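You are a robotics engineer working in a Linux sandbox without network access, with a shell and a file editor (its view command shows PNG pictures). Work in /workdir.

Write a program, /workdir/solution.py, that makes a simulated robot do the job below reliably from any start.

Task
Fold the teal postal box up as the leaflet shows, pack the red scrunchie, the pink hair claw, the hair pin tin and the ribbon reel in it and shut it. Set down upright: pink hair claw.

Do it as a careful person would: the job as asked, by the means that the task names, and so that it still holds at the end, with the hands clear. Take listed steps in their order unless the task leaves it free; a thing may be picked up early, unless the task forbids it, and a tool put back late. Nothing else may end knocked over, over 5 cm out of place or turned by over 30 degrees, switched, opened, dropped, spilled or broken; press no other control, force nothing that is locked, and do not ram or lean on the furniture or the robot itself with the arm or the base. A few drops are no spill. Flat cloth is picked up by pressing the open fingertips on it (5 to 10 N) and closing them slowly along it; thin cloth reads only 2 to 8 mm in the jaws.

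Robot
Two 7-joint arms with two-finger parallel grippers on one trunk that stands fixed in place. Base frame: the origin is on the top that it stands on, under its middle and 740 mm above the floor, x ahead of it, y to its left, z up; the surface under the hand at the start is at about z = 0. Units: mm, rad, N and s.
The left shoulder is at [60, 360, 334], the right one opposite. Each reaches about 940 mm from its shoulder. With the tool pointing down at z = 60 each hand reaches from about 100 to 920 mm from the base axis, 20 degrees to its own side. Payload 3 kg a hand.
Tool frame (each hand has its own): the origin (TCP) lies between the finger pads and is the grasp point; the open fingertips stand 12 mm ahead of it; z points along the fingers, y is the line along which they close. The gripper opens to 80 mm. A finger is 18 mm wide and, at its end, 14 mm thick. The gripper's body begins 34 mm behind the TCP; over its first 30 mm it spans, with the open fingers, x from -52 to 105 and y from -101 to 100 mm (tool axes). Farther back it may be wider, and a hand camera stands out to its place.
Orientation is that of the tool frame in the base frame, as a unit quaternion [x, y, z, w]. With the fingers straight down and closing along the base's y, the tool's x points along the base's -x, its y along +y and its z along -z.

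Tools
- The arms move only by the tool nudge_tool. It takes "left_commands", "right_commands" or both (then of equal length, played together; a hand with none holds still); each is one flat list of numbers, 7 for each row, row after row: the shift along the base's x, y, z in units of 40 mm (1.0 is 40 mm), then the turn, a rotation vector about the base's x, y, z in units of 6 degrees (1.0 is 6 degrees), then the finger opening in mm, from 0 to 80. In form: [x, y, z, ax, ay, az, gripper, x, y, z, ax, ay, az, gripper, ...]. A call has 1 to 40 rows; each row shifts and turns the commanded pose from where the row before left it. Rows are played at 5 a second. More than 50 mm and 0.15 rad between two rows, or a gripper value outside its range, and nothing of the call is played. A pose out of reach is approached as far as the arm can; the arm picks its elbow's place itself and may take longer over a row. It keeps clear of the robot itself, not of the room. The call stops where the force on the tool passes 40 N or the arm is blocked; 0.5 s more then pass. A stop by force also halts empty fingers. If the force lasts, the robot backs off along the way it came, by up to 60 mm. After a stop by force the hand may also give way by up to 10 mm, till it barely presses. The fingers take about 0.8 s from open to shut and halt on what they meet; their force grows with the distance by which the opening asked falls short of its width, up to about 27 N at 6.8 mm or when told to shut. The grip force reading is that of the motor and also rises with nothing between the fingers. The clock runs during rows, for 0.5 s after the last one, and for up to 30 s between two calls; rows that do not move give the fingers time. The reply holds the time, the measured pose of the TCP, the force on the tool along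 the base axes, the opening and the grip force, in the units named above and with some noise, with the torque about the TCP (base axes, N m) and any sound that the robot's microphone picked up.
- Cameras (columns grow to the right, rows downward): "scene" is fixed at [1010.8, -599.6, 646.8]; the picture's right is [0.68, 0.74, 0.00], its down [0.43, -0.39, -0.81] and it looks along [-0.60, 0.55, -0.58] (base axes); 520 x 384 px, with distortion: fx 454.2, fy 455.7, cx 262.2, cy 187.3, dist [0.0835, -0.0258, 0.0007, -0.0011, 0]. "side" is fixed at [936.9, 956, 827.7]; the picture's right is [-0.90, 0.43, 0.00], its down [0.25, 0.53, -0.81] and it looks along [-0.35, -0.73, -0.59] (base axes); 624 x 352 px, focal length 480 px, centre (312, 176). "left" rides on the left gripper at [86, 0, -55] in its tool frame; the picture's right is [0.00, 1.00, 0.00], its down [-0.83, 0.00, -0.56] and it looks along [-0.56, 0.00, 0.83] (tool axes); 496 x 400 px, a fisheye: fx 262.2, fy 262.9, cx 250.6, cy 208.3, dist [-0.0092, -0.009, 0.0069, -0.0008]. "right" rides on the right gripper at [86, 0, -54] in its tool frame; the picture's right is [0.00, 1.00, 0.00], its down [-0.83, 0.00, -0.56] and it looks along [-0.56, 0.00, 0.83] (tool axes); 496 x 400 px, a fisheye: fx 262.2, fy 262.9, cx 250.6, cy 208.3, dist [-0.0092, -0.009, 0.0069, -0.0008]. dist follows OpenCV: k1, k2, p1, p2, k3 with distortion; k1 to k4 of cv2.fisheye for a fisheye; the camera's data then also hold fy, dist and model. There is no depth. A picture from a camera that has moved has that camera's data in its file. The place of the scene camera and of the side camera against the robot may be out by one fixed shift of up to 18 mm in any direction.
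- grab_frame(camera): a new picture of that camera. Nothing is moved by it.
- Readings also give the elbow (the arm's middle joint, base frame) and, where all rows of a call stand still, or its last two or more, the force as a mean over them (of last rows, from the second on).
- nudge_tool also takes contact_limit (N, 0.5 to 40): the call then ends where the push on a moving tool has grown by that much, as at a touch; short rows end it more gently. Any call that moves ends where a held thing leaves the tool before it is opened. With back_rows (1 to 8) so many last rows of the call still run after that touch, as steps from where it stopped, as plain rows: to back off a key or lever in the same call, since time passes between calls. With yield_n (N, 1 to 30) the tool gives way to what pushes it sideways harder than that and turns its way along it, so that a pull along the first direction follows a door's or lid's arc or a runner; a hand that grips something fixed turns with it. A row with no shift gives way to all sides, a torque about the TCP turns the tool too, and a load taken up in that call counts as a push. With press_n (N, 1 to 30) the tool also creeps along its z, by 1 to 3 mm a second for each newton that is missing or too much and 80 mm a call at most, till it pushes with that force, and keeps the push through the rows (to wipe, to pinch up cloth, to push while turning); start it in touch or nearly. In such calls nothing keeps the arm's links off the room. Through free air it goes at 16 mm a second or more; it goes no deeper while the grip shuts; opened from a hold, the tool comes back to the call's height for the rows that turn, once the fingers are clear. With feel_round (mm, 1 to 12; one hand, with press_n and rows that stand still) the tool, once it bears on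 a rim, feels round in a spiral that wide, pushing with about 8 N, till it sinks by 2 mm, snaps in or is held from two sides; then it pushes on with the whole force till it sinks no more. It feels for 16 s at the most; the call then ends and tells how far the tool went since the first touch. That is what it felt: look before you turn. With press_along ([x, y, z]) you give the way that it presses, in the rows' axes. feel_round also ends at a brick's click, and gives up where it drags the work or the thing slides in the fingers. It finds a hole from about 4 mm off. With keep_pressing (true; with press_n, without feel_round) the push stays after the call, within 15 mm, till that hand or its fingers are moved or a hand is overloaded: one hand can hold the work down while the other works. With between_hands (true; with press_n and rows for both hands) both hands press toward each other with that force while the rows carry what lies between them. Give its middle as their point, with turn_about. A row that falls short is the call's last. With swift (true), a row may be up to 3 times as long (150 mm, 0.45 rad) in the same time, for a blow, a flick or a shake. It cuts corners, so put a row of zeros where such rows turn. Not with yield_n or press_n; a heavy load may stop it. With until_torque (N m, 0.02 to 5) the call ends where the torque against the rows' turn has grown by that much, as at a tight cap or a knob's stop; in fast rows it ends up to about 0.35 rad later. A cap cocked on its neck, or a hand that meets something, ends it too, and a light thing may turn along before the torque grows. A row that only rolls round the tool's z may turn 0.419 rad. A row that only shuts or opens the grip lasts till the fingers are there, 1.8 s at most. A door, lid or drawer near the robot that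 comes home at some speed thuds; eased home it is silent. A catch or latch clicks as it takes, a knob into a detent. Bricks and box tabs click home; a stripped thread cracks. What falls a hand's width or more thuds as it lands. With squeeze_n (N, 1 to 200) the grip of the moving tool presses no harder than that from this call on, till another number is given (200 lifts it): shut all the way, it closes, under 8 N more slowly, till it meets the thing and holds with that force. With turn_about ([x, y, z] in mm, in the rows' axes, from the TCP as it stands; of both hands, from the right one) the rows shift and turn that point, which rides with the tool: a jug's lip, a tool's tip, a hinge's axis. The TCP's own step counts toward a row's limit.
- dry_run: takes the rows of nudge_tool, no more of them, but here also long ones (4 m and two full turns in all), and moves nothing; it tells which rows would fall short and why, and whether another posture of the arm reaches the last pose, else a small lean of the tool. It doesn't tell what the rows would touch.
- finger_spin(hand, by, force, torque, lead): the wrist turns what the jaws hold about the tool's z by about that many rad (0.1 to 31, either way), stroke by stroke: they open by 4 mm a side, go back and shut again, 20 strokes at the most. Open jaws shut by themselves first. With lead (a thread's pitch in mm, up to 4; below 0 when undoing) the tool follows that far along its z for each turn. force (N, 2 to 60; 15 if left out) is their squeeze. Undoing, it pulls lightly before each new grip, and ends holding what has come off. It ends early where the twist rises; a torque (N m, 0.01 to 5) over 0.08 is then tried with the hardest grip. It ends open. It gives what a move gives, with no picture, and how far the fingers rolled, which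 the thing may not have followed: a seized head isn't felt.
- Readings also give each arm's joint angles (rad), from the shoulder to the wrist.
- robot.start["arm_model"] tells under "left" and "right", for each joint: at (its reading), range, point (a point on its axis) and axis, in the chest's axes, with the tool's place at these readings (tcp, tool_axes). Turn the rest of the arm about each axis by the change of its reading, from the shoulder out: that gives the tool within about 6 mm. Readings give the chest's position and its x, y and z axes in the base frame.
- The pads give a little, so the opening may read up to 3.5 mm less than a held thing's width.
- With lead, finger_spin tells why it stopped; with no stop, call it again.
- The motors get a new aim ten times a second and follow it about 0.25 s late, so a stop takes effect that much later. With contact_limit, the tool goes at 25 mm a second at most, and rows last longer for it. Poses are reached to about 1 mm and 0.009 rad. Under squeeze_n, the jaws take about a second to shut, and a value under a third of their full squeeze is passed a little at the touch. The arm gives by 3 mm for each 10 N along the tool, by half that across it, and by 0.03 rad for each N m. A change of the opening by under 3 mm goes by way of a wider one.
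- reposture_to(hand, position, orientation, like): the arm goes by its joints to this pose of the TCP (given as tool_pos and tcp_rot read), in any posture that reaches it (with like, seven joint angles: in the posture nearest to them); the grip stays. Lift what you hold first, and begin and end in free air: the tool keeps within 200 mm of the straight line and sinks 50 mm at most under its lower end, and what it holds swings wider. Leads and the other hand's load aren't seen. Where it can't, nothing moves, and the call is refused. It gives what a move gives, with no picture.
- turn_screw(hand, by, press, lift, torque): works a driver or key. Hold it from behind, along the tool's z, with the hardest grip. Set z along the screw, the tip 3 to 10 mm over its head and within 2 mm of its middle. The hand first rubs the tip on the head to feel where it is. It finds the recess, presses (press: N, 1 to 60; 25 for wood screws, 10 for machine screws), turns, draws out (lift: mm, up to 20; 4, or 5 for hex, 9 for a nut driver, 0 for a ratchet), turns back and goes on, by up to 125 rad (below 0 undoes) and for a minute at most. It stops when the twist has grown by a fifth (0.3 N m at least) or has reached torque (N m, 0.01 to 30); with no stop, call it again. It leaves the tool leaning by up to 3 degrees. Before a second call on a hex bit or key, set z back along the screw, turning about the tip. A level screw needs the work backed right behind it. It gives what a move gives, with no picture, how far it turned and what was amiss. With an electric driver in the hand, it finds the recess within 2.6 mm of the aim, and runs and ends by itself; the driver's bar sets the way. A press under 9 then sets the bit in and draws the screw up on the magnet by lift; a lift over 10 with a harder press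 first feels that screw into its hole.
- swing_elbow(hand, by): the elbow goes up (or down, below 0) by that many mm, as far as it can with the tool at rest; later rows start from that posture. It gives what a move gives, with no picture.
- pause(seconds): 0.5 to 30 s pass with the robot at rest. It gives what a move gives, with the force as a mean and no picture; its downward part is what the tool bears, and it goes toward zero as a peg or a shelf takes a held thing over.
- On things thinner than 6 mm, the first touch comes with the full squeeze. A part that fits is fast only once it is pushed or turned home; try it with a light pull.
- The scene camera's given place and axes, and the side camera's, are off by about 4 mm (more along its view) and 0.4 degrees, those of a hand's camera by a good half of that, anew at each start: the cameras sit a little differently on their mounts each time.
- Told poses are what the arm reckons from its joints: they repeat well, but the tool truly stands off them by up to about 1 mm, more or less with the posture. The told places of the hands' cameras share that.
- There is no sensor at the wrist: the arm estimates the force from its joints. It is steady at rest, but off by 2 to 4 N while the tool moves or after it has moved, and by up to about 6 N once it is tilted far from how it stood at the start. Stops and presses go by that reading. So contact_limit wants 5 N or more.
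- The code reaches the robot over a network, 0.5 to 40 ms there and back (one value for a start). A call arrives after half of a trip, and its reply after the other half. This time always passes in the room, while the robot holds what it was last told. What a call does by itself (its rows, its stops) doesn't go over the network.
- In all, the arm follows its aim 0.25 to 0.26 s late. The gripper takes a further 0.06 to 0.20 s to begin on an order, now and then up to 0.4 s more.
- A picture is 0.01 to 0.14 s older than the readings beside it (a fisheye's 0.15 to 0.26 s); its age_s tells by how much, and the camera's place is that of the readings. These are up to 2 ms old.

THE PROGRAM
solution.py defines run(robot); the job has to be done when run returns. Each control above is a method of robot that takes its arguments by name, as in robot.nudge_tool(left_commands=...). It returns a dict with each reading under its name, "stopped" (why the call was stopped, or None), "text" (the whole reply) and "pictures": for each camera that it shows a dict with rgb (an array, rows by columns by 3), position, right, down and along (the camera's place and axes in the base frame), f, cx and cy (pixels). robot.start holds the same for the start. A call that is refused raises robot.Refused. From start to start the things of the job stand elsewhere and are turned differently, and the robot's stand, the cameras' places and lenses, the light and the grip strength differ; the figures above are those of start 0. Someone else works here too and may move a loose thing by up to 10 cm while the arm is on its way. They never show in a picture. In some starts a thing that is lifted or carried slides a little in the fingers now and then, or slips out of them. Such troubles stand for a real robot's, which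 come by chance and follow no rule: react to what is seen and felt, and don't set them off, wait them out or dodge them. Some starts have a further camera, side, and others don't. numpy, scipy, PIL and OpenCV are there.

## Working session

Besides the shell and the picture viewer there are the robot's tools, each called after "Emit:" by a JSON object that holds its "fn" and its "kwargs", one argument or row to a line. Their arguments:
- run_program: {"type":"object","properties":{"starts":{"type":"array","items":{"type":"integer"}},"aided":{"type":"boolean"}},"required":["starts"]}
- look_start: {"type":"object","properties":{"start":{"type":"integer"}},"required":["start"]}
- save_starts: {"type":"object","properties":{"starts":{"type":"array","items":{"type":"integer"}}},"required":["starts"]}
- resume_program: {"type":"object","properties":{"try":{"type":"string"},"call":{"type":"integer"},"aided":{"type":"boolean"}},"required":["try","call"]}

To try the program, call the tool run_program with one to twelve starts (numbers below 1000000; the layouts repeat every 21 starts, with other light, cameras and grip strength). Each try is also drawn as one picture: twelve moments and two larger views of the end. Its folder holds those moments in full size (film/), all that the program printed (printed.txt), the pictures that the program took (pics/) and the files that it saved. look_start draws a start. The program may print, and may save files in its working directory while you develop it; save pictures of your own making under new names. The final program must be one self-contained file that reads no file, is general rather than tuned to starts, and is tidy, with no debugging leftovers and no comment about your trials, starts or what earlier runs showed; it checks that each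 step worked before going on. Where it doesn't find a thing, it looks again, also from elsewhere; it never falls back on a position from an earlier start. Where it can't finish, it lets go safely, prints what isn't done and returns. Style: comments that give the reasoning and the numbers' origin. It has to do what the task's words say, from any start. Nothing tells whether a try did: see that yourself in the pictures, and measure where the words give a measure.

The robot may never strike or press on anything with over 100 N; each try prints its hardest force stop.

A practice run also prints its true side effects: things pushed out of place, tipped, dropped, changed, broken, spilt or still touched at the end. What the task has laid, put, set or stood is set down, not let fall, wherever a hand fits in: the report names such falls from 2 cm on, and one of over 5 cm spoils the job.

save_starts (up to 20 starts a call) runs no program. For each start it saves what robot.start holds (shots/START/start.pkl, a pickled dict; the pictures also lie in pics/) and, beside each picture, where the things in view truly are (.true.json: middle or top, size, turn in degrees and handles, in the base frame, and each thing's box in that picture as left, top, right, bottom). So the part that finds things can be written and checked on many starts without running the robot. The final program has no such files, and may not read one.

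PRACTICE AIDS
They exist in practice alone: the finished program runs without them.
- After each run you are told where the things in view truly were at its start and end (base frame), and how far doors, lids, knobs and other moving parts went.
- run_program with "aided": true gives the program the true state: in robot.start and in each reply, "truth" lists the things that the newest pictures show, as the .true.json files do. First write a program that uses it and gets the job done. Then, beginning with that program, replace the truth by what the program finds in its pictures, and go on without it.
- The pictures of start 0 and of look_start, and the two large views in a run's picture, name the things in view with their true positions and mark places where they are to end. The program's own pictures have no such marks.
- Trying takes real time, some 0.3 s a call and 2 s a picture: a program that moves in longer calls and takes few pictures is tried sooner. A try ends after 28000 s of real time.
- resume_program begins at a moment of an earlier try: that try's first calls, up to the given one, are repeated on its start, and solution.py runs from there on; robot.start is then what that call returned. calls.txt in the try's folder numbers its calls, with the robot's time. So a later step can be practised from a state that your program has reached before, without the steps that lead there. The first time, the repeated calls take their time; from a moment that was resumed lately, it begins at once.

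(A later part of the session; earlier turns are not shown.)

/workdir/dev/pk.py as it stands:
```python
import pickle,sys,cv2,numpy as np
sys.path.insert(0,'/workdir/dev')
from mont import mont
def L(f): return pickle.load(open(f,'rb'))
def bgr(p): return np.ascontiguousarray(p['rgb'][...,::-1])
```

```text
truly, at the start (base frame, mm): teal postal box middle [458.0, 33.0, 2.0], turned -3.0 degrees; red scrunchie middle [471.0, -222.0, 14.0], its own corners [[495.0, -237.0, 14.0], [489.0, -201.0, 13.0], [445.0, -207.0, 13.0], [449.0, -241.0, 14.0]], 72% lying open; teal postal box inside top [459.0, 35.0, 3.0], turned -3.0 degrees; pink hair claw middle [478.0, -304.0, 19.0], turned 95.0 degrees; hair pin tin middle [388.0, -312.0, 14.0], turned 95.0 degrees; ribbon reel middle [381.0, -231.0, 15.0], turned 95.0 degrees; teal postal box right side middle [574.0, 27.0, 2.0], turned to 0.0 degrees (shut 90.0, open 0.0); teal postal box right back ear middle [581.0, 147.0, 2.0], turned to 0.0 degrees (shut 90.0, open 0.0); teal postal box right front ear middle [567.0, -96.0, 2.0], turned to -0.0 degrees (shut 90.0, open 0.0); teal postal box back wall middle [465.0, 154.0, 2.0], turned to -0.0 degrees (shut 90.0, open 0.0); order tray middle [429.0, -267.0, 6.0], turned 95.0 degrees; teal postal box right lid wing middle [578.0, 267.0, 2.0], turned to 0.0 degrees (shut 90.0, open 0.0); teal postal box front wall middle [452.0, -88.0, 2.0], turned to -0.0 degrees (shut 90.0, open 0.0); teal postal box wall top middle [450.0, -116.0, 2.0], turned to -0.0 degrees (shut 90.0, open 0.0); teal postal box lid middle [472.0, 270.0, 2.0], turned to 0.0 degrees (shut 90.0, open 0.0); teal postal box inner wall middle [448.0, -143.0, 2.0], turned to 0.0 degrees (shut 90.0,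 open 0.0)
truly, at the end (base frame, mm): teal postal box middle [534.0, -7.0, 2.0], turned 1.0 degrees; red scrunchie middle [573.0, -50.0, 12.0], its own corners [[593.0, -30.0, 13.0], [557.0, -26.0, 12.0], [552.0, -70.0, 12.0], [585.0, -75.0, 12.0]], 72% lying open; teal postal box inside top [534.0, -5.0, 3.0], turned 1.0 degrees; pink hair claw middle [500.0, -51.0, 18.0], turned 46.0 degrees; hair pin tin middle [499.0, 25.0, 13.0], turned -179.0 degrees; ribbon reel middle [571.0, 28.0, 14.0], turned 80.0 degrees; teal postal box lid middle [534.0, 0.0, 47.0], turned to 94.0 degrees (shut 90.0, open 0.0); teal postal box wall top middle [535.0, -101.0, 51.0], turned to 89.9 degrees (shut 90.0, open 0.0); teal postal box right lid wing middle [620.0, -2.0, 28.0], turned to 92.8 degrees (shut 90.0, open 0.0); teal postal box left lid wing middle [449.0, -4.0, 28.0], turned to 93.9 degrees (shut 90.0, open 0.0); teal postal box inner wall middle [535.0, -97.0, 26.0], turned to 89.2 degrees (shut 90.0, open 0.0); teal postal box lid flap middle [535.0, -92.0, 24.0], turned to 85.8 degrees (shut 90.0, open 0.0); teal postal box right side middle [626.0, -6.0, 26.0], turned to 89.7 degrees (shut 90.0, open 0.0); teal postal box front wall middle [535.0, -104.0, 26.0], turned to 89.4 degrees (shut 90.0, open 0.0); teal postal box left side middle [443.0, -8.0, 26.0], turned to 90.4 degrees (shut 90.0, open 0.0); teal postal box back wall middle [533.0, 90.0, 26.0], turned to 88.0 degrees (shut 90.0, open 0.0)
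truly, parts that move: teal postal box right side turns from 90 (shut) to 0 (open) degrees: 0 at the start, 0 to 139 on the way, 89.7 at the end; teal postal box right back ear turns from 90 (shut) to 0 (open) degrees: 0 at the start, -9.3 to 162.3 on the way, 93.5 at the end; teal postal box right front ear turns from 90 (shut) to 0 (open) degrees: -0 at the start, -9.3 to 147.3 on the way, 89.6 at the end; teal postal box back wall turns from 90 (shut) to 0 (open) degrees: -0 at the start, -1.6 to 88 on the way, 88 at the end; teal postal box right lid wing turns from 90 (shut) to 0 (open) degrees: 0 at the start, 0 to 155.8 on the way, 92.8 at the end; teal postal box front wall turns from 90 (shut) to 0 (open) degrees: -0 at the start, -0.3 to 90.6 on the way, 89.4 at the end; teal postal box wall top turns from 90 (shut) to 0 (open) degrees: -0 at the start, -0.3 to 97.7 on the way, 89.9 at the end; teal postal box lid turns from 90 (shut) to 0 (open) degrees: 0 at the start, -0.1 to 94 on the way, 94 at the end
The box is folded, packed and shut.

start 214: the program ran to its end; ended at 833 s after 386 calls; force stops 0; side effects: none; picture: runs/107_start214/film.png
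truly, at the start (base frame, mm): teal postal box middle [526.0, 61.0, 2.0], turned 5.0 degrees; red scrunchie middle [495.0, -223.0, 14.0], its own corners [[517.0, -240.0, 14.0], [516.0, -204.0, 13.0], [472.0, -204.0, 13.0], [471.0, -238.0, 14.0]], 73% lying open; teal postal box inside top [526.0, 63.0, 3.0], turned 5.0 degrees; pink hair claw middle [491.0, -305.0, 19.0], turned 87.0 degrees; hair pin tin middle [401.0, -301.0, 14.0], turned 87.0 degrees; ribbon reel middle [405.0, -219.0, 15.0], turned 87.0 degrees; order tray middle [448.0, -262.0, 6.0], turned 87.0 degrees; teal postal box right side middle [642.0, 71.0, 2.0], turned to 0.0 degrees (shut 90.0, open 0.0); teal postal box right front ear middle [652.0, -51.0, 2.0], turned to -0.0 degrees (shut 90.0, open 0.0); teal postal box front wall middle [536.0, -60.0, 2.0], turned to -0.0 degrees (shut 90.0, open 0.0); teal postal box right back ear middle [632.0, 191.0, 2.0], turned to 0.0 degrees (shut 90.0, open 0.0); teal postal box wall top middle [539.0, -87.0, 2.0], turned to -0.0 degrees (shut 90.0, open 0.0); teal postal box inner wall middle [541.0, -115.0, 2.0], turned to 0.0 degrees (shut 90.0, open 0.0); teal postal box back wall middle [516.0, 182.0, 2.0], turned to -0.0 degrees (shut 90.0, open 0.0); teal postal box left side middle [411.0, 52.0, 2.0], turned to 0.0 degrees (shut 90.0, open 0.0); teal postal box left front ear middle [421.0, -70.0, 2.0], turned to -0.0 degrees (shut 90.0, open 0.0)
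truly, at the end (base frame, mm): teal postal box middle [522.0, -6.0, 2.0], turned -1.0 degrees; red scrunchie middle [557.0, -49.0, 12.0], its own corners [[581.0, -35.0, 13.0], [547.0, -23.0, 12.0], [532.0, -64.0, 12.0], [563.0, -77.0, 12.0]], 69% lying open; teal postal box inside top [522.0, -5.0, 3.0], turned -1.0 degrees; pink hair claw middle [484.0, -46.0, 18.0], turned 43.0 degrees; hair pin tin middle [488.0, 28.0, 13.0], turned 171.0 degrees; ribbon reel middle [559.0, 27.0, 14.0], turned 81.0 degrees; teal postal box lid middle [522.0, 0.0, 47.0], turned to 93.9 degrees (shut 90.0, open 0.0); teal postal box wall top middle [520.0, -100.0, 51.0], turned to 84.7 degrees (shut 90.0, open 0.0); teal postal box left lid wing middle [437.0, -1.0, 28.0], turned to 94.8 degrees (shut 90.0, open 0.0); teal postal box right lid wing middle [608.0, -4.0, 28.0], turned to 92.9 degrees (shut 90.0, open 0.0); teal postal box inner wall middle [520.0, -96.0, 27.0], turned to 94.4 degrees (shut 90.0, open 0.0); teal postal box lid flap middle [520.0, -92.0, 24.0], turned to 86.0 degrees (shut 90.0, open 0.0); teal postal box left side middle [431.0, -4.0, 26.0], turned to 89.7 degrees (shut 90.0, open 0.0); teal postal box front wall middle [520.0, -103.0, 26.0], turned to 89.4 degrees (shut 90.0, open 0.0); teal postal box right side middle [614.0, -9.0, 26.0], turned to 89.9 degrees (shut 90.0, open 0.0); teal postal box back wall middle [524.0, 91.0, 26.0], turned to 88.1 degrees (shut 90.0, open 0.0)
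truly, parts that move: teal postal box right side turns from 90 (shut) to 0 (open) degrees: 0 at the start, 0 to 142 on the way, 89.9 at the end; teal postal box right front ear turns from 90 (shut) to 0 (open) degrees: -0 at the start, -16.3 to 146.7 on the way, 89.6 at the end; teal postal box front wall turns from 90 (shut) to 0 (open) degrees: -0 at the start, -0.1 to 90.6 on the way, 89.4 at the end; teal postal box right back ear turns from 90 (shut) to 0 (open) degrees: 0 at the start, -16.2 to 161.3 on the way, 93.4 at the end; teal postal box wall top turns from 90 (shut) to 0 (open) degrees: -0 at the start, -0.4 to 87.8 on the way, 84.7 at the end; teal postal box inner wall turns from 90 (shut) to 0 (open) degrees: 0 at the start, 0 to 127.1 on the way, 94.4 at the end; teal postal box back wall turns from 90 (shut) to 0 (open) degrees: -0 at the start, -0.7 to 88.1 on the way, 88.1 at the end; teal postal box left side turns from 90 (shut) to 0 (open) degrees: 0 at the start, 0 to 139.3 on the way, 89.7 at the end
The box is folded, packed and shut.

start 215: the program ran to its end; ended at 827 s after 378 calls; force stops 3, the hardest at 40 N; side effects: none; picture: runs/107_start215/film.png
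truly, at the start (base frame, mm): teal postal box middle [462.0, 61.0, 2.0], turned 10.0 degrees; red scrunchie middle [485.0, -225.0, 14.0], its own corners [[508.0, -242.0, 14.0], [505.0, -206.0, 13.0], [461.0, -208.0, 13.0], [462.0, -242.0, 14.0]], 72% lying open; teal postal box inside top [462.0, 62.0, 3.0], turned 10.0 degrees; pink hair claw middle [485.0, -307.0, 19.0], turned 90.0 degrees; hair pin tin middle [395.0, -307.0, 14.0], turned 90.0 degrees; ribbon reel middle [395.0, -225.0, 15.0], turned 90.0 degrees; teal postal box front wall middle [484.0, -59.0, 2.0], turned to -0.0 degrees (shut 90.0, open 0.0); teal postal box wall top middle [489.0, -86.0, 2.0], turned to -0.0 degrees (shut 90.0, open 0.0); teal postal box right side middle [576.0, 82.0, 2.0], turned to 0.0 degrees (shut 90.0, open 0.0); teal postal box inner wall middle [494.0, -113.0, 2.0], turned to 0.0 degrees (shut 90.0, open 0.0); teal postal box right front ear middle [598.0, -39.0, 2.0], turned to -0.0 degrees (shut 90.0, open 0.0); teal postal box left side middle [348.0, 39.0, 2.0], turned to 0.0 degrees (shut 90.0, open 0.0); teal postal box left front ear middle [370.0, -81.0, 2.0], turned to -0.0 degrees (shut 90.0, open 0.0); teal postal box back wall middle [440.0, 180.0, 2.0], turned to -0.0 degrees (shut 90.0, open 0.0); teal postal box right back ear middle [554.0, 200.0, 2.0], turned to 0.0 degrees (shut 90.0, open 0.0); teal postal box left back ear middle [326.0, 158.0, 2.0], turned to 0.0 degrees (shut 90.0, open 0.0)
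truly, at the end (base frame, mm): teal postal box middle [535.0, -10.0, 2.0], turned 3.0 degrees; red scrunchie middle [573.0, -51.0, 12.0], its own corners [[594.0, -33.0, 13.0], [558.0, -27.0, 12.0], [551.0, -70.0, 12.0], [584.0, -77.0, 12.0]], 72% lying open; teal postal box inside top [535.0, -9.0, 3.0], turned 3.0 degrees; pink hair claw middle [504.0, -52.0, 18.0], turned 47.0 degrees; hair pin tin middle [496.0, 22.0, 13.0], turned 178.0 degrees; ribbon reel middle [571.0, 30.0, 14.0], turned 73.0 degrees; teal postal box lid middle [535.0, -4.0, 47.0], turned to 93.7 degrees (shut 90.0, open 0.0); teal postal box wall top middle [540.0, -104.0, 51.0], turned to 89.6 degrees (shut 90.0, open 0.0); teal postal box left lid wing middle [449.0, -11.0, 28.0], turned to 93.9 degrees (shut 90.0, open 0.0); teal postal box right lid wing middle [621.0, -2.0, 28.0], turned to 92.5 degrees (shut 90.0, open 0.0); teal postal box inner wall middle [540.0, -100.0, 26.0], turned to 89.5 degrees (shut 90.0, open 0.0); teal postal box lid flap middle [539.0, -96.0, 24.0], turned to 86.2 degrees (shut 90.0, open 0.0); teal postal box left side middle [444.0, -15.0, 26.0], turned to 91.0 degrees (shut 90.0, open 0.0); teal postal box front wall middle [540.0, -107.0, 26.0], turned to 89.4 degrees (shut 90.0, open 0.0); teal postal box right side middle [626.0, -6.0, 26.0], turned to 89.7 degrees (shut 90.0, open 0.0); teal postal box back wall middle [530.0, 87.0, 26.0], turned to 88.2 degrees (shut 90.0, open 0.0)
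truly, parts that move: teal postal box front wall turns from 90 (shut) to 0 (open) degrees: -0 at the start, -0.1 to 90.6 on the way, 89.4 at the end; teal postal box wall top turns from 90 (shut) to 0 (open) degrees: -0 at the start, -0.3 to 97.8 on the way, 89.6 at the end; teal postal box right side turns from 90 (shut) to 0 (open) degrees: 0 at the start, 0 to 141.9 on the way, 89.7 at the end; teal postal box inner wall turns from 90 (shut) to 0 (open) degrees: 0 at the start, 0 to 110.8 on the way, 89.5 at the end; teal postal box right front ear turns from 90 (shut) to 0 (open) degrees: -0 at the start, -15.8 to 147.6 on the way, 89.6 at the end; teal postal box left side turns from 90 (shut) to 0 (open) degrees: 0 at the start, 0 to 138.6 on the way, 91 at the end; teal postal box left front ear turns from 90 (shut) to 0 (open) degrees: -0 at the start, -0.8 to 147.8 on the way, 89.6 at the end; teal postal box back wall turns from 90 (shut) to 0 (open) degrees: -0 at the start, -1.4 to 88.2 on the way, 88.2 at the end
The box is folded, packed and shut.

start 216: the program ran to its end; ended at 1006 s after 474 calls; force stops 1, the hardest at 40 N; side effects: none; picture: runs/107_start216/film.png
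truly, at the start (base frame, mm): teal postal box middle [65.0, -174.0, 2.0], turned -175.0 degrees; red scrunchie middle [98.0, 132.0, 14.0], its own corners [[76.0, 148.0, 14.0], [79.0, 112.0, 13.0], [122.0, 114.0, 13.0], [121.0, 148.0, 14.0]], 72% lying open; teal postal box inside top [66.0, -176.0, 3.0], turned -175.0 degrees; pink hair claw middle [98.0, 214.0, 19.0], turned -90.0 degrees; hair pin tin middle [188.0, 214.0, 14.0], turned -90.0 degrees; ribbon reel middle [188.0, 132.0, 15.0], turned -90.0 degrees; box leaflet middle [408.0, -185.0, 133.0], turned -81.0 degrees
truly, at the end (base frame, mm): teal postal box middle [150.0, -126.0, 2.0], turned 180.0 degrees; red scrunchie middle [113.0, -163.0, 12.0], its own corners [[127.0, -138.0, 13.0], [91.0, -146.0, 13.0], [98.0, -189.0, 12.0], [132.0, -184.0, 13.0]], 72% lying open; teal postal box inside top [150.0, -128.0, 3.0], turned 180.0 degrees; pink hair claw middle [114.0, -86.0, 18.0], turned -45.0 degrees; hair pin tin middle [186.0, -88.0, 13.0], turned -165.0 degrees; ribbon reel middle [186.0, -159.0, 14.0], turned -75.0 degrees; box leaflet middle [408.0, -183.0, 133.0], turned -82.0 degrees
truly, parts that move: teal postal box left side turns from 90 (shut) to 0 (open) degrees: 0 at the start, -0.1 to 142.1 on the way, 90.1 at the end; teal postal box left back ear turns from 90 (shut) to 0 (open) degrees: 0 at the start, -16.6 to 161.8 on the way, 89.5 at the end; teal postal box left front ear turns from 90 (shut) to 0 (open) degrees: -0 at the start, -16.6 to 146.8 on the way, 89.6 at the end; teal postal box left lid wing turns from 90 (shut) to 0 (open) degrees: 0 at the start, 0 to 155.5 on the way, 92.6 at the end; teal postal box back wall turns from 90 (shut) to 0 (open) degrees: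 -0 at the start, -0.7 to 88 on the way, 87.6 at the end; teal postal box front wall turns from 90 (shut) to 0 (open) degrees: -0 at the start, -0.1 to 90.6 on the way, 89.4 at the end; teal postal box wall top turns from 90 (shut) to 0 (open) degrees: -0 at the start, -0.3 to 88.8 on the way, 85.3 at the end; teal postal box inner wall turns from 90 (shut) to 0 (open) degrees: 0 at the start, 0 to 125.1 on the way, 93.8 at the end
rolling the front wall: stopped in row 2 (right hand): the force on the tool passed its limit at 40 N (the readings are from after the stop); the commanded pose is now the measured one
The box is folded, packed and shut.

start 217: the program ran to its end; ended at 962 s after 466 calls; force stops 0; side effects: none; picture: runs/107_start217/film.png
truly, at the start (base frame, mm): teal postal box middle [178.0, -178.0, 2.0], turned 171.0 degrees; red scrunchie middle [98.0, 129.0, 14.0], its own corners [[73.0, 143.0, 14.0], [81.0, 107.0, 13.0], [124.0, 116.0, 13.0], [118.0, 149.0, 14.0]], 72% lying open; teal postal box inside top [178.0, -180.0, 3.0], turned 171.0 degrees; pink hair claw middle [86.0, 211.0, 19.0], turned -82.0 degrees; hair pin tin middle [175.0, 223.0, 14.0], turned -82.0 degrees; ribbon reel middle [187.0, 142.0, 15.0], turned -82.0 degrees; box leaflet middle [484.0, -72.0, 133.0], turned -85.0 degrees; teal postal box left front ear middle [312.0, -76.0, 2.0], turned to -0.0 degrees (shut 90.0, open 0.0); teal postal box left side middle [293.0, -197.0, 2.0], turned to 0.0 degrees (shut 90.0, open 0.0)
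truly, at the end (base frame, mm): teal postal box middle [243.0, -59.0, 2.0], turned -180.0 degrees; red scrunchie middle [206.0, -97.0, 12.0], its own corners [[218.0, -71.0, 13.0], [183.0, -82.0, 13.0], [194.0, -124.0, 12.0], [226.0, -116.0, 13.0]], 73% lying open; teal postal box inside top [243.0, -61.0, 3.0], turned -180.0 degrees; pink hair claw middle [212.0, -22.0, 18.0], turned -45.0 degrees; hair pin tin middle [274.0, -20.0, 13.0], turned -167.0 degrees; ribbon reel middle [281.0, -91.0, 14.0], turned -76.0 degrees; box leaflet middle [483.0, -70.0, 133.0], turned -85.0 degrees
truly, parts that move: teal postal box left front ear turns from 90 (shut) to 0 (open) degrees: -0 at the start, -20.1 to 148.2 on the way, 89.6 at the end; teal postal box left side turns from 90 (shut) to 0 (open) degrees: 0 at the start, -0.1 to 143.3 on the way, 89.9 at the end; teal postal box left lid wing turns from 90 (shut) to 0 (open) degrees: 0 at the start, 0 to 156.5 on the way, 93.1 at the end; teal postal box inner wall turns from 90 (shut) to 0 (open) degrees: 0 at the start, 0 to 124.1 on the way, 93.2 at the end; teal postal box wall top turns from 90 (shut) to 0 (open) degrees: -0 at the start, -0.3 to 88.5 on the way, 86 at the end; teal postal box front wall turns from 90 (shut) to 0 (open) degrees: -0 at the start, -0 to 90.7 on the way, 89.4 at the end; teal postal box left back ear turns from 90 (shut) to 0 (open) degrees: 0 at the start, -20.1 to 161.4 on the way, 89.4 at the end; teal postal box back wall turns from 90 (shut) to 0 (open) degrees: -0 at the start, -2 to 88 on the way, 87.6 at the end
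The box is folded, packed and shut.

start 218: the program ran to its end; ended at 896 s after 423 calls; force stops 1, the hardest at 40 N; side effects: none; picture: runs/107_start218/film.png
truly, at the start (base frame, mm): teal postal box middle [536.0, 65.0, 2.0], turned -48.0 degrees; red scrunchie middle [340.0, -91.0, 14.0], its own corners [[344.0, -119.0, 14.0], [368.0, -91.0, 13.0], [336.0, -62.0, 13.0], [312.0, -87.0, 14.0]], 70% lying open; teal postal box inside top [537.0, 66.0, 3.0], turned -48.0 degrees; pink hair claw middle [282.0, -149.0, 19.0], turned 45.0 degrees; hair pin tin middle [218.0, -86.0, 14.0], turned 45.0 degrees; ribbon reel middle [276.0, -28.0, 15.0], turned 45.0 degrees; teal postal box right front ear middle [522.0, -103.0, 2.0], turned to -0.0 degrees (shut 90.0, open 0.0); teal postal box inner wall middle [404.0, -52.0, 2.0], turned to 0.0 degrees (shut 90.0, open 0.0); teal postal box wall top middle [425.0, -34.0, 2.0], turned to -0.0 degrees (shut 90.0, open 0.0); teal postal box front wall middle [445.0, -16.0, 2.0], turned to -0.0 degrees (shut 90.0, open 0.0); teal postal box right side middle [613.0, -22.0, 2.0], turned to -0.0 degrees (shut 90.0, open 0.0); teal postal box left back ear middle [549.0, 232.0, 2.0], turned to 0.0 degrees (shut 90.0, open 0.0); teal postal box back wall middle [626.0, 146.0, 2.0], turned to -0.0 degrees (shut 90.0, open 0.0); teal postal box left lid wing middle [645.0, 305.0, 2.0], turned to 0.0 degrees (shut 90.0, open 0.0); order tray middle [279.0, -88.0, 6.0], turned 45.0 degrees; teal postal box lid middle [713.0, 223.0, 2.0], turned to 0.0 degrees (shut 90.0, open 0.0)
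truly, at the end (base frame, mm): teal postal box middle [528.0, 38.0, 2.0], turned -9.0 degrees; red scrunchie middle [558.0, -10.0, 12.0], its own corners [[579.0, -28.0, 13.0], [579.0, 9.0, 13.0], [535.0, 10.0, 12.0], [534.0, -24.0, 13.0]], 71% lying open; teal postal box inside top [528.0, 40.0, 3.0], turned -9.0 degrees; pink hair claw middle [484.0, 3.0, 18.0], turned 37.0 degrees; hair pin tin middle [498.0, 77.0, 13.0], turned 62.0 degrees; ribbon reel middle [568.0, 66.0, 14.0], turned -9.0 degrees; teal postal box lid middle [529.0, 45.0, 47.0], turned to 94.0 degrees (shut 90.0, open 0.0); teal postal box wall top middle [514.0, -54.0, 51.0], turned to 89.3 degrees (shut 90.0, open 0.0); teal postal box left lid wing middle [444.0, 55.0, 28.0], turned to 94.2 degrees (shut 90.0, open 0.0); teal postal box inner wall middle [515.0, -50.0, 27.0], turned to 89.9 degrees (shut 90.0, open 0.0); teal postal box right lid wing middle [615.0, 29.0, 28.0], turned to 90.3 degrees (shut 90.0, open 0.0); teal postal box lid flap middle [516.0, -46.0, 24.0], turned to 85.8 degrees (shut 90.0, open 0.0); teal postal box left side middle [438.0, 52.0, 26.0], turned to 89.7 degrees (shut 90.0, open 0.0); teal postal box front wall middle [514.0, -57.0, 26.0], turned to 89.4 degrees (shut 90.0, open 0.0); teal postal box right side middle [618.0, 25.0, 26.0], turned to 91.3 degrees (shut 90.0, open 0.0); teal postal box back wall middle [543.0, 135.0, 26.0], turned to 88.0 degrees (shut 90.0, open 0.0)
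truly, parts that move: teal postal box right front ear turns from 90 (shut) to 0 (open) degrees: -0 at the start, -10.8 to 148.1 on the way, 89.6 at the end; teal postal box inner wall turns from 90 (shut) to 0 (open) degrees: 0 at the start, 0 to 108.9 on the way, 89.9 at the end; teal postal box wall top turns from 90 (shut) to 0 (open) degrees: -0 at the start, -0.2 to 97.8 on the way, 89.3 at the end; teal postal box front wall turns from 90 (shut) to 0 (open) degrees: -0 at the start, -1.4 to 90.6 on the way, 89.4 at the end; teal postal box right side turns from 90 (shut) to 0 (open) degrees: -0 at the start, -0 to 139.8 on the way, 91.3 at the end; teal postal box left back ear turns from 90 (shut) to 0 (open) degrees: 0 at the start, -9.2 to 163.1 on the way, 93.4 at the end; teal postal box back wall turns from 90 (shut) to 0 (open) degrees: -0 at the start, -1.7 to 88 on the way, 88 at the end; teal postal box left lid wing turns from 90 (shut) to 0 (open) degrees: 0 at the start, 0 to 158 on the way, 94.2 at the end
rolling the front wall: stopped in row 4 (right hand): the force on the tool passed its limit at 40 N (the readings are from after the stop); the commanded pose is now the measured one
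The box is folded, packed and shut.

start 219: the program ran to its end; ended at 840 s after 396 calls; force stops 1, the hardest at 40 N; side effects: none; picture: runs/107_start219/film.png
truly, at the start (base frame, mm): teal postal box middle [480.0, 69.0, 2.0], turned -8.0 degrees; red scrunchie middle [498.0, -255.0, 14.0], its own corners [[520.0, -272.0, 14.0], [518.0, -236.0, 13.0], [474.0, -237.0, 13.0], [475.0, -271.0, 14.0]], 72% lying open; teal postal box inside top [480.0, 70.0, 3.0], turned -8.0 degrees; pink hair claw middle [496.0, -337.0, 19.0], turned 89.0 degrees; hair pin tin middle [406.0, -335.0, 14.0], turned 89.0 degrees; ribbon reel middle [408.0, -253.0, 15.0], turned 89.0 degrees; teal postal box right side middle [595.0, 53.0, 2.0], turned to 0.0 degrees (shut 90.0, open 0.0); teal postal box right back ear middle [611.0, 172.0, 2.0], turned to 0.0 degrees (shut 90.0, open 0.0); teal postal box right front ear middle [578.0, -69.0, 2.0], turned to -0.0 degrees (shut 90.0, open 0.0); teal postal box back wall middle [496.0, 189.0, 2.0], turned to -0.0 degrees (shut 90.0, open 0.0); teal postal box front wall middle [463.0, -52.0, 2.0], turned to -0.0 degrees (shut 90.0, open 0.0); teal postal box wall top middle [460.0, -79.0, 2.0], turned to -0.0 degrees (shut 90.0, open 0.0); teal postal box right lid wing middle [618.0, 292.0, 2.0], turned to 0.0 degrees (shut 90.0, open 0.0); teal postal box inner wall middle [456.0, -106.0, 2.0], turned to 0.0 degrees (shut 90.0, open 0.0); order tray middle [452.0, -295.0, 6.0], turned 89.0 degrees; teal postal box lid middle [512.0, 304.0, 2.0], turned to 0.0 degrees (shut 90.0, open 0.0)
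truly, at the end (base frame, mm): teal postal box middle [523.0, -56.0, 2.0], turned -2.0 degrees; red scrunchie middle [558.0, -98.0, 12.0], its own corners [[582.0, -84.0, 13.0], [548.0, -72.0, 13.0], [532.0, -112.0, 12.0], [563.0, -125.0, 12.0]], 69% lying open; teal postal box inside top [523.0, -55.0, 3.0], turned -2.0 degrees; pink hair claw middle [485.0, -95.0, 18.0], turned 44.0 degrees; hair pin tin middle [491.0, -21.0, 13.0], turned 168.0 degrees; ribbon reel middle [561.0, -23.0, 14.0], turned 67.0 degrees; teal postal box lid middle [523.0, -50.0, 47.0], turned to 93.8 degrees (shut 90.0, open 0.0); teal postal box wall top middle [519.0, -150.0, 51.0], turned to 89.9 degrees (shut 90.0, open 0.0); teal postal box left lid wing middle [437.0, -49.0, 28.0], turned to 93.3 degrees (shut 90.0, open 0.0); teal postal box right lid wing middle [609.0, -56.0, 28.0], turned to 92.3 degrees (shut 90.0, open 0.0); teal postal box inner wall middle [519.0, -146.0, 26.0], turned to 89.3 degrees (shut 90.0, open 0.0); teal postal box lid flap middle [519.0, -142.0, 24.0], turned to 86.0 degrees (shut 90.0, open 0.0); teal postal box left side middle [432.0, -53.0, 26.0], turned to 90.7 degrees (shut 90.0, open 0.0); teal postal box front wall middle [519.0, -153.0, 26.0], turned to 89.4 degrees (shut 90.0, open 0.0); teal postal box right side middle [614.0, -60.0, 26.0], turned to 89.6 degrees (shut 90.0, open 0.0); teal postal box back wall middle [527.0, 41.0, 26.0], turned to 88.1 degrees (shut 90.0, open 0.0)
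truly, parts that move: teal postal box right side turns from 90 (shut) to 0 (open) degrees: 0 at the start, 0 to 140.5 on the way, 89.6 at the end; teal postal box right back ear turns from 90 (shut) to 0 (open) degrees: 0 at the start, -12.4 to 161.6 on the way, 92.8 at the end; teal postal box right front ear turns from 90 (shut) to 0 (open) degrees: -0 at the start, -12.5 to 147.7 on the way, 89.6 at the end; teal postal box back wall turns from 90 (shut) to 0 (open) degrees: -0 at the start, -0.6 to 88.1 on the way, 88.1 at the end; teal postal box front wall turns from 90 (shut) to 0 (open) degrees: -0 at the start, -0.1 to 90.6 on the way, 89.4 at the end; teal postal box wall top turns from 90 (shut) to 0 (open) degrees: -0 at the start, -0.3 to 98 on the way, 89.9 at the end; teal postal box right lid wing turns from 90 (shut) to 0 (open) degrees: 0 at the start, 0 to 155 on the way, 92.3 at the end; teal postal box inner wall turns from 90 (shut) to 0 (open) degrees: 0 at the start, 0 to 109.4 on the way, 89.3 at the end
rolling the front wall: stopped in row 11 (right hand): the force on the tool passed its limit at 40 N (the readings are from after the stop); the commanded pose is now the measured one
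The box is folded, packed and shut.

start 220: the program ran to its end; ended at 1048 s after 498 calls; force stops 1, the hardest at 40 N; side effects: none; picture: runs/107_start220/film.png
truly, at the start (base frame, mm): teal postal box middle [173.0, -111.0, 2.0], turned -165.0 degrees; red scrunchie middle [118.0, 146.0, 14.0], its own corners [[93.0, 159.0, 14.0], [101.0, 123.0, 13.0], [144.0, 132.0, 13.0], [138.0, 166.0, 14.0]], 71% lying open; teal postal box inside top [174.0, -113.0, 3.0], turned -165.0 degrees; pink hair claw middle [105.0, 227.0, 19.0], turned -81.0 degrees; hair pin tin middle [194.0, 240.0, 14.0], turned -81.0 degrees; ribbon reel middle [207.0, 159.0, 15.0], turned -81.0 degrees; box leaflet middle [445.0, -103.0, 133.0], turned -79.0 degrees; teal postal box left side middle [286.0, -82.0, 2.0], turned to 0.0 degrees (shut 90.0, open 0.0); teal postal box left front ear middle [255.0, 37.0, 2.0], turned to -0.0 degrees (shut 90.0, open 0.0); teal postal box left back ear middle [316.0, -199.0, 2.0], turned to 0.0 degrees (shut 90.0, open 0.0)
truly, at the end (base frame, mm): teal postal box middle [173.0, -27.0, 2.0], turned 177.0 degrees; red scrunchie middle [133.0, -61.0, 12.0], its own corners [[145.0, -36.0, 13.0], [110.0, -45.0, 13.0], [120.0, -88.0, 12.0], [153.0, -80.0, 13.0]], 72% lying open; teal postal box inside top [172.0, -29.0, 3.0], turned 177.0 degrees; pink hair claw middle [138.0, 16.0, 18.0], turned -47.0 degrees; hair pin tin middle [207.0, 9.0, 13.0], turned -169.0 degrees; ribbon reel middle [208.0, -61.0, 14.0], turned -34.0 degrees; box leaflet middle [443.0, -100.0, 133.0], turned -79.0 degrees
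truly, parts that move: teal postal box left side turns from 90 (shut) to 0 (open) degrees: 0 at the start, -0.1 to 141.6 on the way, 90 at the end; teal postal box left front ear turns from 90 (shut) to 0 (open) degrees: -0 at the start, -14.7 to 148 on the way, 89.6 at the end; teal postal box left back ear turns from 90 (shut) to 0 (open) degrees: 0 at the start, -14.7 to 161.7 on the way, 89.5 at the end; teal postal box left lid wing turns from 90 (shut) to 0 (open) degrees: 0 at the start, 0 to 155.5 on the way, 92.6 at the end; teal postal box lid flap turns from 90 (shut) to 0 (open) degrees: 0 at the start, 0 to 133.6 on the way, 85.3 at the end; teal postal box back wall turns from 90 (shut) to 0 (open) degrees: -0 at the start, -0.5 to 87.9 on the way, 87.6 at the end; teal postal box lid turns from 90 (shut) to 0 (open) degrees: 0 at the start, -0.1 to 94.5 on the way, 94.4 at the end; teal postal box front wall turns from 90 (shut) to 0 (open) degrees: -0 at the start, -0.1 to 90.5 on the way, 89.4 at the end
packing the ribbon reel: the fingers closed on nothing
The box is folded, packed and shut.
```

View /workdir/runs/107_start212/film.png

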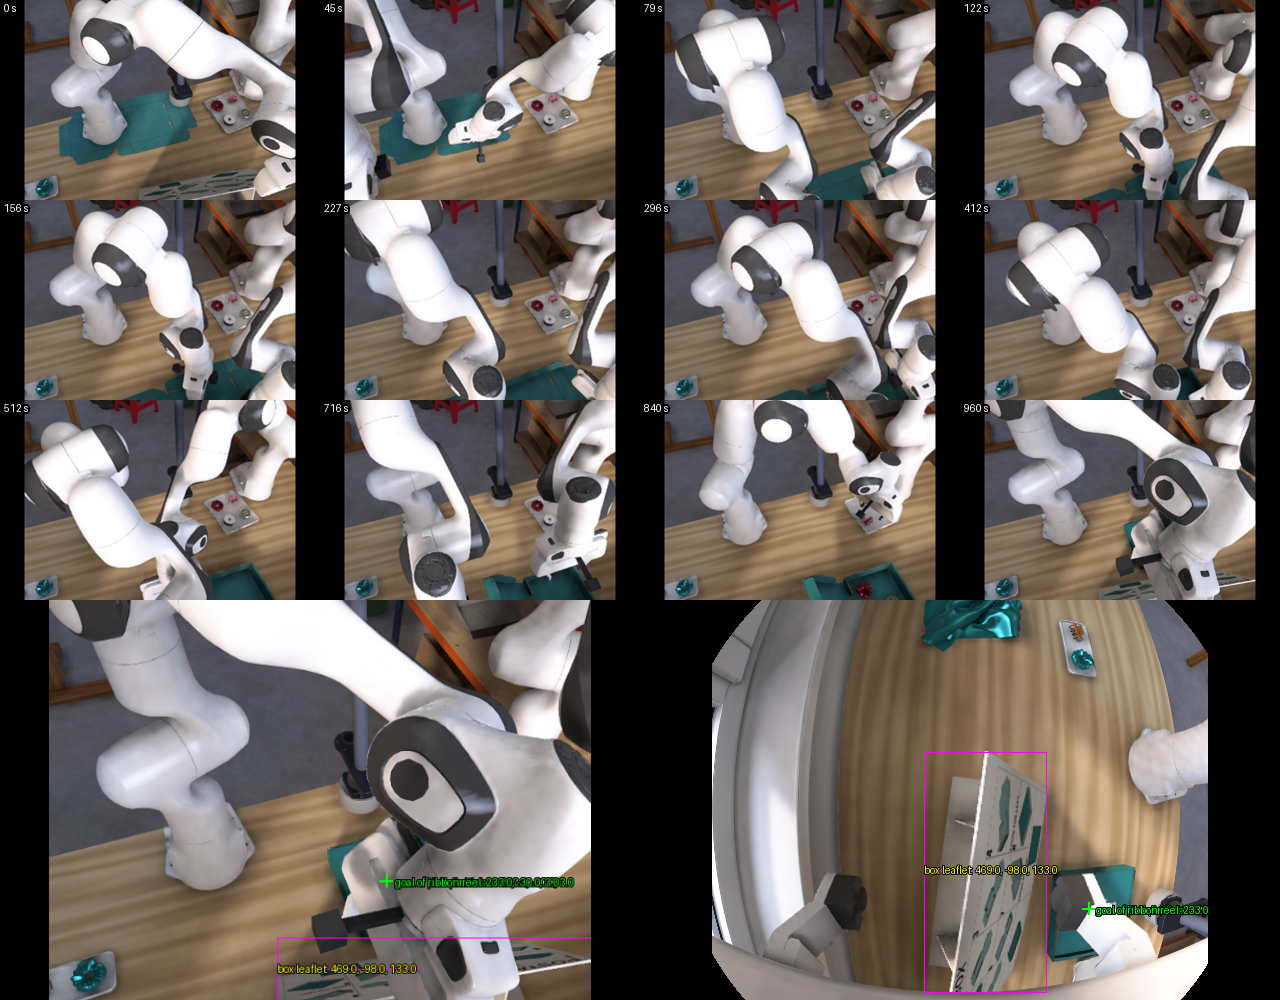

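```bash
cd /workdir && cp solution.py tmp/solution_107.py && ls runs/107_start212 && ls runs/107_start212/pics | tail -30
```

```text
calls.txt
film
film.png
pics
printed.txt
solution.py
424_right.json
424_right.png
428_right.json
428_right.png
441_right.json
441_right.png
458_right.json
458_right.png
463_right.json
463_right.png
473_right.json
473_right.png
475_right.json
475_right.png
491_right.json
491_right.png
493_right.json
493_right.png
495_left.json
495_left.png
502_left.json
502_left.png
511_left.json
511_left.png
512_right.json
512_right.png
514_left.json
514_left.png
515_right.json
515_right.png
```

```bash
cd /workdir && cat dev/show.py | head -30; python3 dev/show.py 107_start212 0.8 3 '4[79][135]_right*' ; ls -la tmp/a.png
```

```text
import sys,glob; sys.path.insert(0,'/workdir/dev')
from pk import *; import cv2,numpy as np
# show.py [run] scale cols pattern... (pkl snaps or film frames)
a=sys.argv[1:]; run=(glob.glob('/workdir/runs/'+a[0]) or sorted(glob.glob('/workdir/runs/%s*'%('' if a[0]=='-' else a[0]))))[-1]; sc=float(a[1]); cols=int(a[2]); ims=[]
for p in a[3:]:
    crop=None
    if ':' in p: p,c=p.split(':'); crop=[int(x) for x in c.split(',')]
    for f in sorted(glob.glob(f'{run}/{p}')):
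        im=np.ascontiguousarray(L(f)[0]['rgb'][:,:,::-1]) if f.endswith('pkl') else cv2.imread(f)
        if crop: im=im[crop[1]:crop[3],crop[0]:crop[2]]
        im=cv2.resize(im,None,fx=sc,fy=sc,interpolation=cv2.INTER_CUBIC if sc>1 else cv2.INTER_AREA); cv2.putText(im,f.split('/')[-1][:-4],(3,12),0,0.45,(0,255,255),1); ims.append(im)
h=max(i.shape[0] for i in ims); w=max(i.shape[1] for i in ims); out=np.zeros((h*-(-len(ims)//cols),w*min(cols,len(ims)),3),np.uint8)
for k,i in enumerate(ims): out[k//cols*h:k//cols*h+i.shape[0],k%cols*w:k%cols*w+i.shape[1]]=i
cv2.imwrite('/workdir/tmp/a.png',out); print(out.shape)
-rw-r--r-- 1 agent agent 114505 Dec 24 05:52 tmp/a.pngTraceback (most recent call last):
  File "/workdir/dev/show.py", line 12, in <module>
    h=max(i.shape[0] for i in ims); w=max(i.shape[1] for i in ims); out=np.zeros((h*-(-len(ims)//cols),w*min(cols,len(ims)),3),np.uint8)
ValueError: max() iterable argument is empty
```

Emit:
{"fn": "run_program", "kwargs": {
  "starts": [221,222,223,224,225,226,227,228,229,230]
}}

```text
start 221: the program ran to its end; ended at 884 s after 410 calls; force stops 2, the hardest at 40 N; side effects: none; picture: runs/108_start221/film.png
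truly, at the start (base frame, mm): teal postal box middle [503.0, 98.0, 2.0], turned 25.0 degrees; red scrunchie middle [484.0, -252.0, 14.0], its own corners [[504.0, -271.0, 14.0], [506.0, -235.0, 13.0], [462.0, -231.0, 13.0], [458.0, -264.0, 14.0]], 71% lying open; teal postal box inside top [502.0, 100.0, 3.0], turned 25.0 degrees; pink hair claw middle [472.0, -333.0, 19.0], turned 82.0 degrees; hair pin tin middle [383.0, -319.0, 14.0], turned 82.0 degrees; ribbon reel middle [395.0, -238.0, 15.0], turned 82.0 degrees; teal postal box right front ear middle [660.0, 37.0, 2.0], turned to -0.0 degrees (shut 90.0, open 0.0); teal postal box right side middle [608.0, 148.0, 2.0], turned to 0.0 degrees (shut 90.0, open 0.0); teal postal box front wall middle [555.0, -11.0, 2.0], turned to -0.0 degrees (shut 90.0, open 0.0); teal postal box wall top middle [567.0, -37.0, 2.0], turned to -0.0 degrees (shut 90.0, open 0.0); teal postal box inner wall middle [578.0, -61.0, 2.0], turned to 0.0 degrees (shut 90.0, open 0.0); teal postal box right back ear middle [556.0, 257.0, 2.0], turned to 0.0 degrees (shut 90.0, open 0.0); order tray middle [433.0, -286.0, 6.0], turned 82.0 degrees; teal postal box back wall middle [451.0, 208.0, 2.0], turned to -0.0 degrees (shut 90.0, open 0.0); teal postal box left front ear middle [450.0, -62.0, 2.0], turned to -0.0 degrees (shut 90.0, open 0.0); teal postal box left side middle [398.0, 49.0, 2.0], turned to 0.0 degrees (shut 90.0, open 0.0)
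truly, at the end (base frame, mm): teal postal box middle [519.0, -23.0, 2.0], turned 6.0 degrees; red scrunchie middle [562.0, -60.0, 12.0], its own corners [[583.0, -43.0, 13.0], [547.0, -36.0, 12.0], [540.0, -79.0, 12.0], [573.0, -87.0, 12.0]], 70% lying open; teal postal box inside top [519.0, -21.0, 3.0], turned 6.0 degrees; pink hair claw middle [488.0, -67.0, 18.0], turned 50.0 degrees; hair pin tin middle [481.0, 8.0, 13.0], turned 173.0 degrees; ribbon reel middle [553.0, 16.0, 14.0], turned 81.0 degrees; teal postal box lid middle [518.0, -16.0, 47.0], turned to 94.1 degrees (shut 90.0, open 0.0); teal postal box wall top middle [529.0, -116.0, 51.0], turned to 85.5 degrees (shut 90.0, open 0.0); teal postal box right lid wing middle [604.0, -9.0, 28.0], turned to 93.4 degrees (shut 90.0, open 0.0); teal postal box inner wall middle [529.0, -112.0, 27.0], turned to 93.6 degrees (shut 90.0, open 0.0); teal postal box left lid wing middle [433.0, -27.0, 28.0], turned to 92.2 degrees (shut 90.0, open 0.0); teal postal box lid flap middle [528.0, -107.0, 24.0], turned to 85.7 degrees (shut 90.0, open 0.0); teal postal box right side middle [610.0, -13.0, 26.0], turned to 89.6 degrees (shut 90.0, open 0.0); teal postal box front wall middle [529.0, -119.0, 26.0], turned to 89.4 degrees (shut 90.0, open 0.0); teal postal box left side middle [428.0, -32.0, 26.0], turned to 89.9 degrees (shut 90.0, open 0.0); teal postal box back wall middle [509.0, 74.0, 26.0], turned to 87.9 degrees (shut 90.0, open 0.0)
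truly, parts that move: teal postal box right front ear turns from 90 (shut) to 0 (open) degrees: -0 at the start, -11.7 to 147.7 on the way, 89.6 at the end; teal postal box right side turns from 90 (shut) to 0 (open) degrees: 0 at the start, 0 to 140.2 on the way, 89.6 at the end; teal postal box front wall turns from 90 (shut) to 0 (open) degrees: -0 at the start, -1.8 to 90.6 on the way, 89.4 at the end; teal postal box wall top turns from 90 (shut) to 0 (open) degrees: -0 at the start, -0.3 to 87.7 on the way, 85.5 at the end; teal postal box inner wall turns from 90 (shut) to 0 (open) degrees: 0 at the start, 0 to 123.8 on the way, 93.6 at the end; teal postal box right back ear turns from 90 (shut) to 0 (open) degrees: 0 at the start, -11.7 to 161.5 on the way, 92.4 at the end; teal postal box back wall turns from 90 (shut) to 0 (open) degrees: -0 at the start, -0.6 to 87.9 on the way, 87.9 at the end; teal postal box left front ear turns from 90 (shut) to 0 (open) degrees: -0 at the start, -0.8 to 146.8 on the way, 89.6 at the end
moving the flat box into reach: stopped in row 8 (left hand): the force on the tool passed its limit at 40 N (the readings are from after the stop); the commanded pose is now the measured one
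The box is folded, packed and shut.

start 222: the program ran to its end; ended at 825 s after 379 calls; force stops 0; side effects: none; picture: runs/108_start222/film.png
truly, at the start (base frame, mm): teal postal box middle [430.0, 73.0, 2.0], turned -6.0 degrees; red scrunchie middle [459.0, -235.0, 14.0], its own corners [[484.0, -248.0, 14.0], [476.0, -213.0, 13.0], [433.0, -222.0, 13.0], [439.0, -255.0, 14.0]], 71% lying open; teal postal box inside top [430.0, 74.0, 3.0], turned -6.0 degrees; pink hair claw middle [471.0, -316.0, 19.0], turned 98.0 degrees; hair pin tin middle [382.0, -330.0, 14.0], turned 98.0 degrees; ribbon reel middle [370.0, -248.0, 15.0], turned 98.0 degrees; teal postal box right front ear middle [531.0, -62.0, 2.0], turned to -0.0 degrees (shut 90.0, open 0.0); teal postal box right side middle [545.0, 60.0, 2.0], turned to 0.0 degrees (shut 90.0, open 0.0); teal postal box front wall middle [416.0, -48.0, 2.0], turned to -0.0 degrees (shut 90.0, open 0.0); teal postal box wall top middle [413.0, -76.0, 2.0], turned to -0.0 degrees (shut 90.0, open 0.0); teal postal box inner wall middle [410.0, -103.0, 2.0], turned to 0.0 degrees (shut 90.0, open 0.0); order tray middle [420.0, -282.0, 6.0], turned 98.0 degrees; teal postal box right back ear middle [559.0, 180.0, 2.0], turned to 0.0 degrees (shut 90.0, open 0.0); teal postal box back wall middle [444.0, 193.0, 2.0], turned to -0.0 degrees (shut 90.0, open 0.0); teal postal box left front ear middle [301.0, -36.0, 2.0], turned to -0.0 degrees (shut 90.0, open 0.0); teal postal box left side middle [314.0, 86.0, 2.0], turned to 0.0 degrees (shut 90.0, open 0.0)
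truly, at the end (base frame, mm): teal postal box middle [514.0, -23.0, 2.0], turned -4.0 degrees; red scrunchie middle [549.0, -69.0, 12.0], its own corners [[572.0, -54.0, 13.0], [537.0, -44.0, 12.0], [525.0, -86.0, 12.0], [557.0, -97.0, 12.0]], 73% lying open; teal postal box inside top [514.0, -21.0, 3.0], turned -4.0 degrees; pink hair claw middle [475.0, -62.0, 18.0], turned 41.0 degrees; hair pin tin middle [482.0, 13.0, 13.0], turned 180.0 degrees; ribbon reel middle [551.0, 9.0, 14.0], turned 80.0 degrees; teal postal box lid middle [514.0, -16.0, 47.0], turned to 94.4 degrees (shut 90.0, open 0.0); teal postal box wall top middle [508.0, -116.0, 51.0], turned to 88.7 degrees (shut 90.0, open 0.0); teal postal box left lid wing middle [428.0, -12.0, 28.0], turned to 93.1 degrees (shut 90.0, open 0.0); teal postal box right lid wing middle [600.0, -24.0, 28.0], turned to 93.6 degrees (shut 90.0, open 0.0); teal postal box inner wall middle [508.0, -112.0, 27.0], turned to 90.5 degrees (shut 90.0, open 0.0); teal postal box lid flap middle [508.0, -108.0, 24.0], turned to 85.3 degrees (shut 90.0, open 0.0); teal postal box front wall middle [507.0, -119.0, 26.0], turned to 89.4 degrees (shut 90.0, open 0.0); teal postal box left side middle [423.0, -16.0, 26.0], turned to 90.3 degrees (shut 90.0, open 0.0); teal postal box right side middle [605.0, -29.0, 26.0], turned to 89.6 degrees (shut 90.0, open 0.0); teal postal box back wall middle [521.0, 75.0, 26.0], turned to 87.6 degrees (shut 90.0, open 0.0)
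truly, parts that move: teal postal box right front ear turns from 90 (shut) to 0 (open) degrees: -0 at the start, -11.9 to 147.3 on the way, 89.6 at the end; teal postal box right side turns from 90 (shut) to 0 (open) degrees: 0 at the start, 0 to 140.3 on the way, 89.6 at the end; teal postal box front wall turns from 90 (shut) to 0 (open) degrees: -0 at the start, -0.1 to 90.6 on the way, 89.4 at the end; teal postal box wall top turns from 90 (shut) to 0 (open) degrees: -0 at the start, -0.3 to 96.2 on the way, 88.7 at the end; teal postal box inner wall turns from 90 (shut) to 0 (open) degrees: 0 at the start, 0 to 110.2 on the way, 90.5 at the end; teal postal box right back ear turns from 90 (shut) to 0 (open) degrees: 0 at the start, -11.9 to 160.9 on the way, 89.7 at the end; teal postal box back wall turns from 90 (shut) to 0 (open) degrees: -0 at the start, -0.7 to 87.6 on the way, 87.6 at the end; teal postal box left front ear turns from 90 (shut) to 0 (open) degrees: -0 at the start, -0.8 to 147.1 on the way, 89.6 at the end
The box is folded, packed and shut.

start 223: the program ran to its end; ended at 847 s after 403 calls; force stops 0; side effects: none; picture: runs/108_start223/film.png
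truly, at the start (base frame, mm): teal postal box middle [537.0, 45.0, 2.0], turned -7.0 degrees; red scrunchie middle [488.0, -246.0, 14.0], its own corners [[508.0, -266.0, 14.0], [511.0, -230.0, 13.0], [467.0, -225.0, 13.0], [463.0, -259.0, 14.0]], 69% lying open; teal postal box inside top [537.0, 46.0, 3.0], turned -7.0 degrees; pink hair claw middle [476.0, -327.0, 19.0], turned 81.0 degrees; hair pin tin middle [387.0, -313.0, 14.0], turned 81.0 degrees; ribbon reel middle [400.0, -232.0, 15.0], turned 81.0 degrees; order tray middle [438.0, -280.0, 6.0], turned 81.0 degrees; teal postal box front wall middle [521.0, -76.0, 2.0], turned to -0.0 degrees (shut 90.0, open 0.0); teal postal box wall top middle [517.0, -103.0, 2.0], turned to -0.0 degrees (shut 90.0, open 0.0); teal postal box right front ear middle [636.0, -92.0, 2.0], turned to -0.0 degrees (shut 90.0, open 0.0); teal postal box right side middle [652.0, 29.0, 2.0], turned to -0.0 degrees (shut 90.0, open 0.0); teal postal box inner wall middle [514.0, -131.0, 2.0], turned to 0.0 degrees (shut 90.0, open 0.0); teal postal box left front ear middle [406.0, -62.0, 2.0], turned to -0.0 degrees (shut 90.0, open 0.0); teal postal box left side middle [421.0, 60.0, 2.0], turned to 0.0 degrees (shut 90.0, open 0.0); teal postal box back wall middle [552.0, 165.0, 2.0], turned to -0.0 degrees (shut 90.0, open 0.0); teal postal box right back ear middle [667.0, 149.0, 2.0], turned to 0.0 degrees (shut 90.0, open 0.0)
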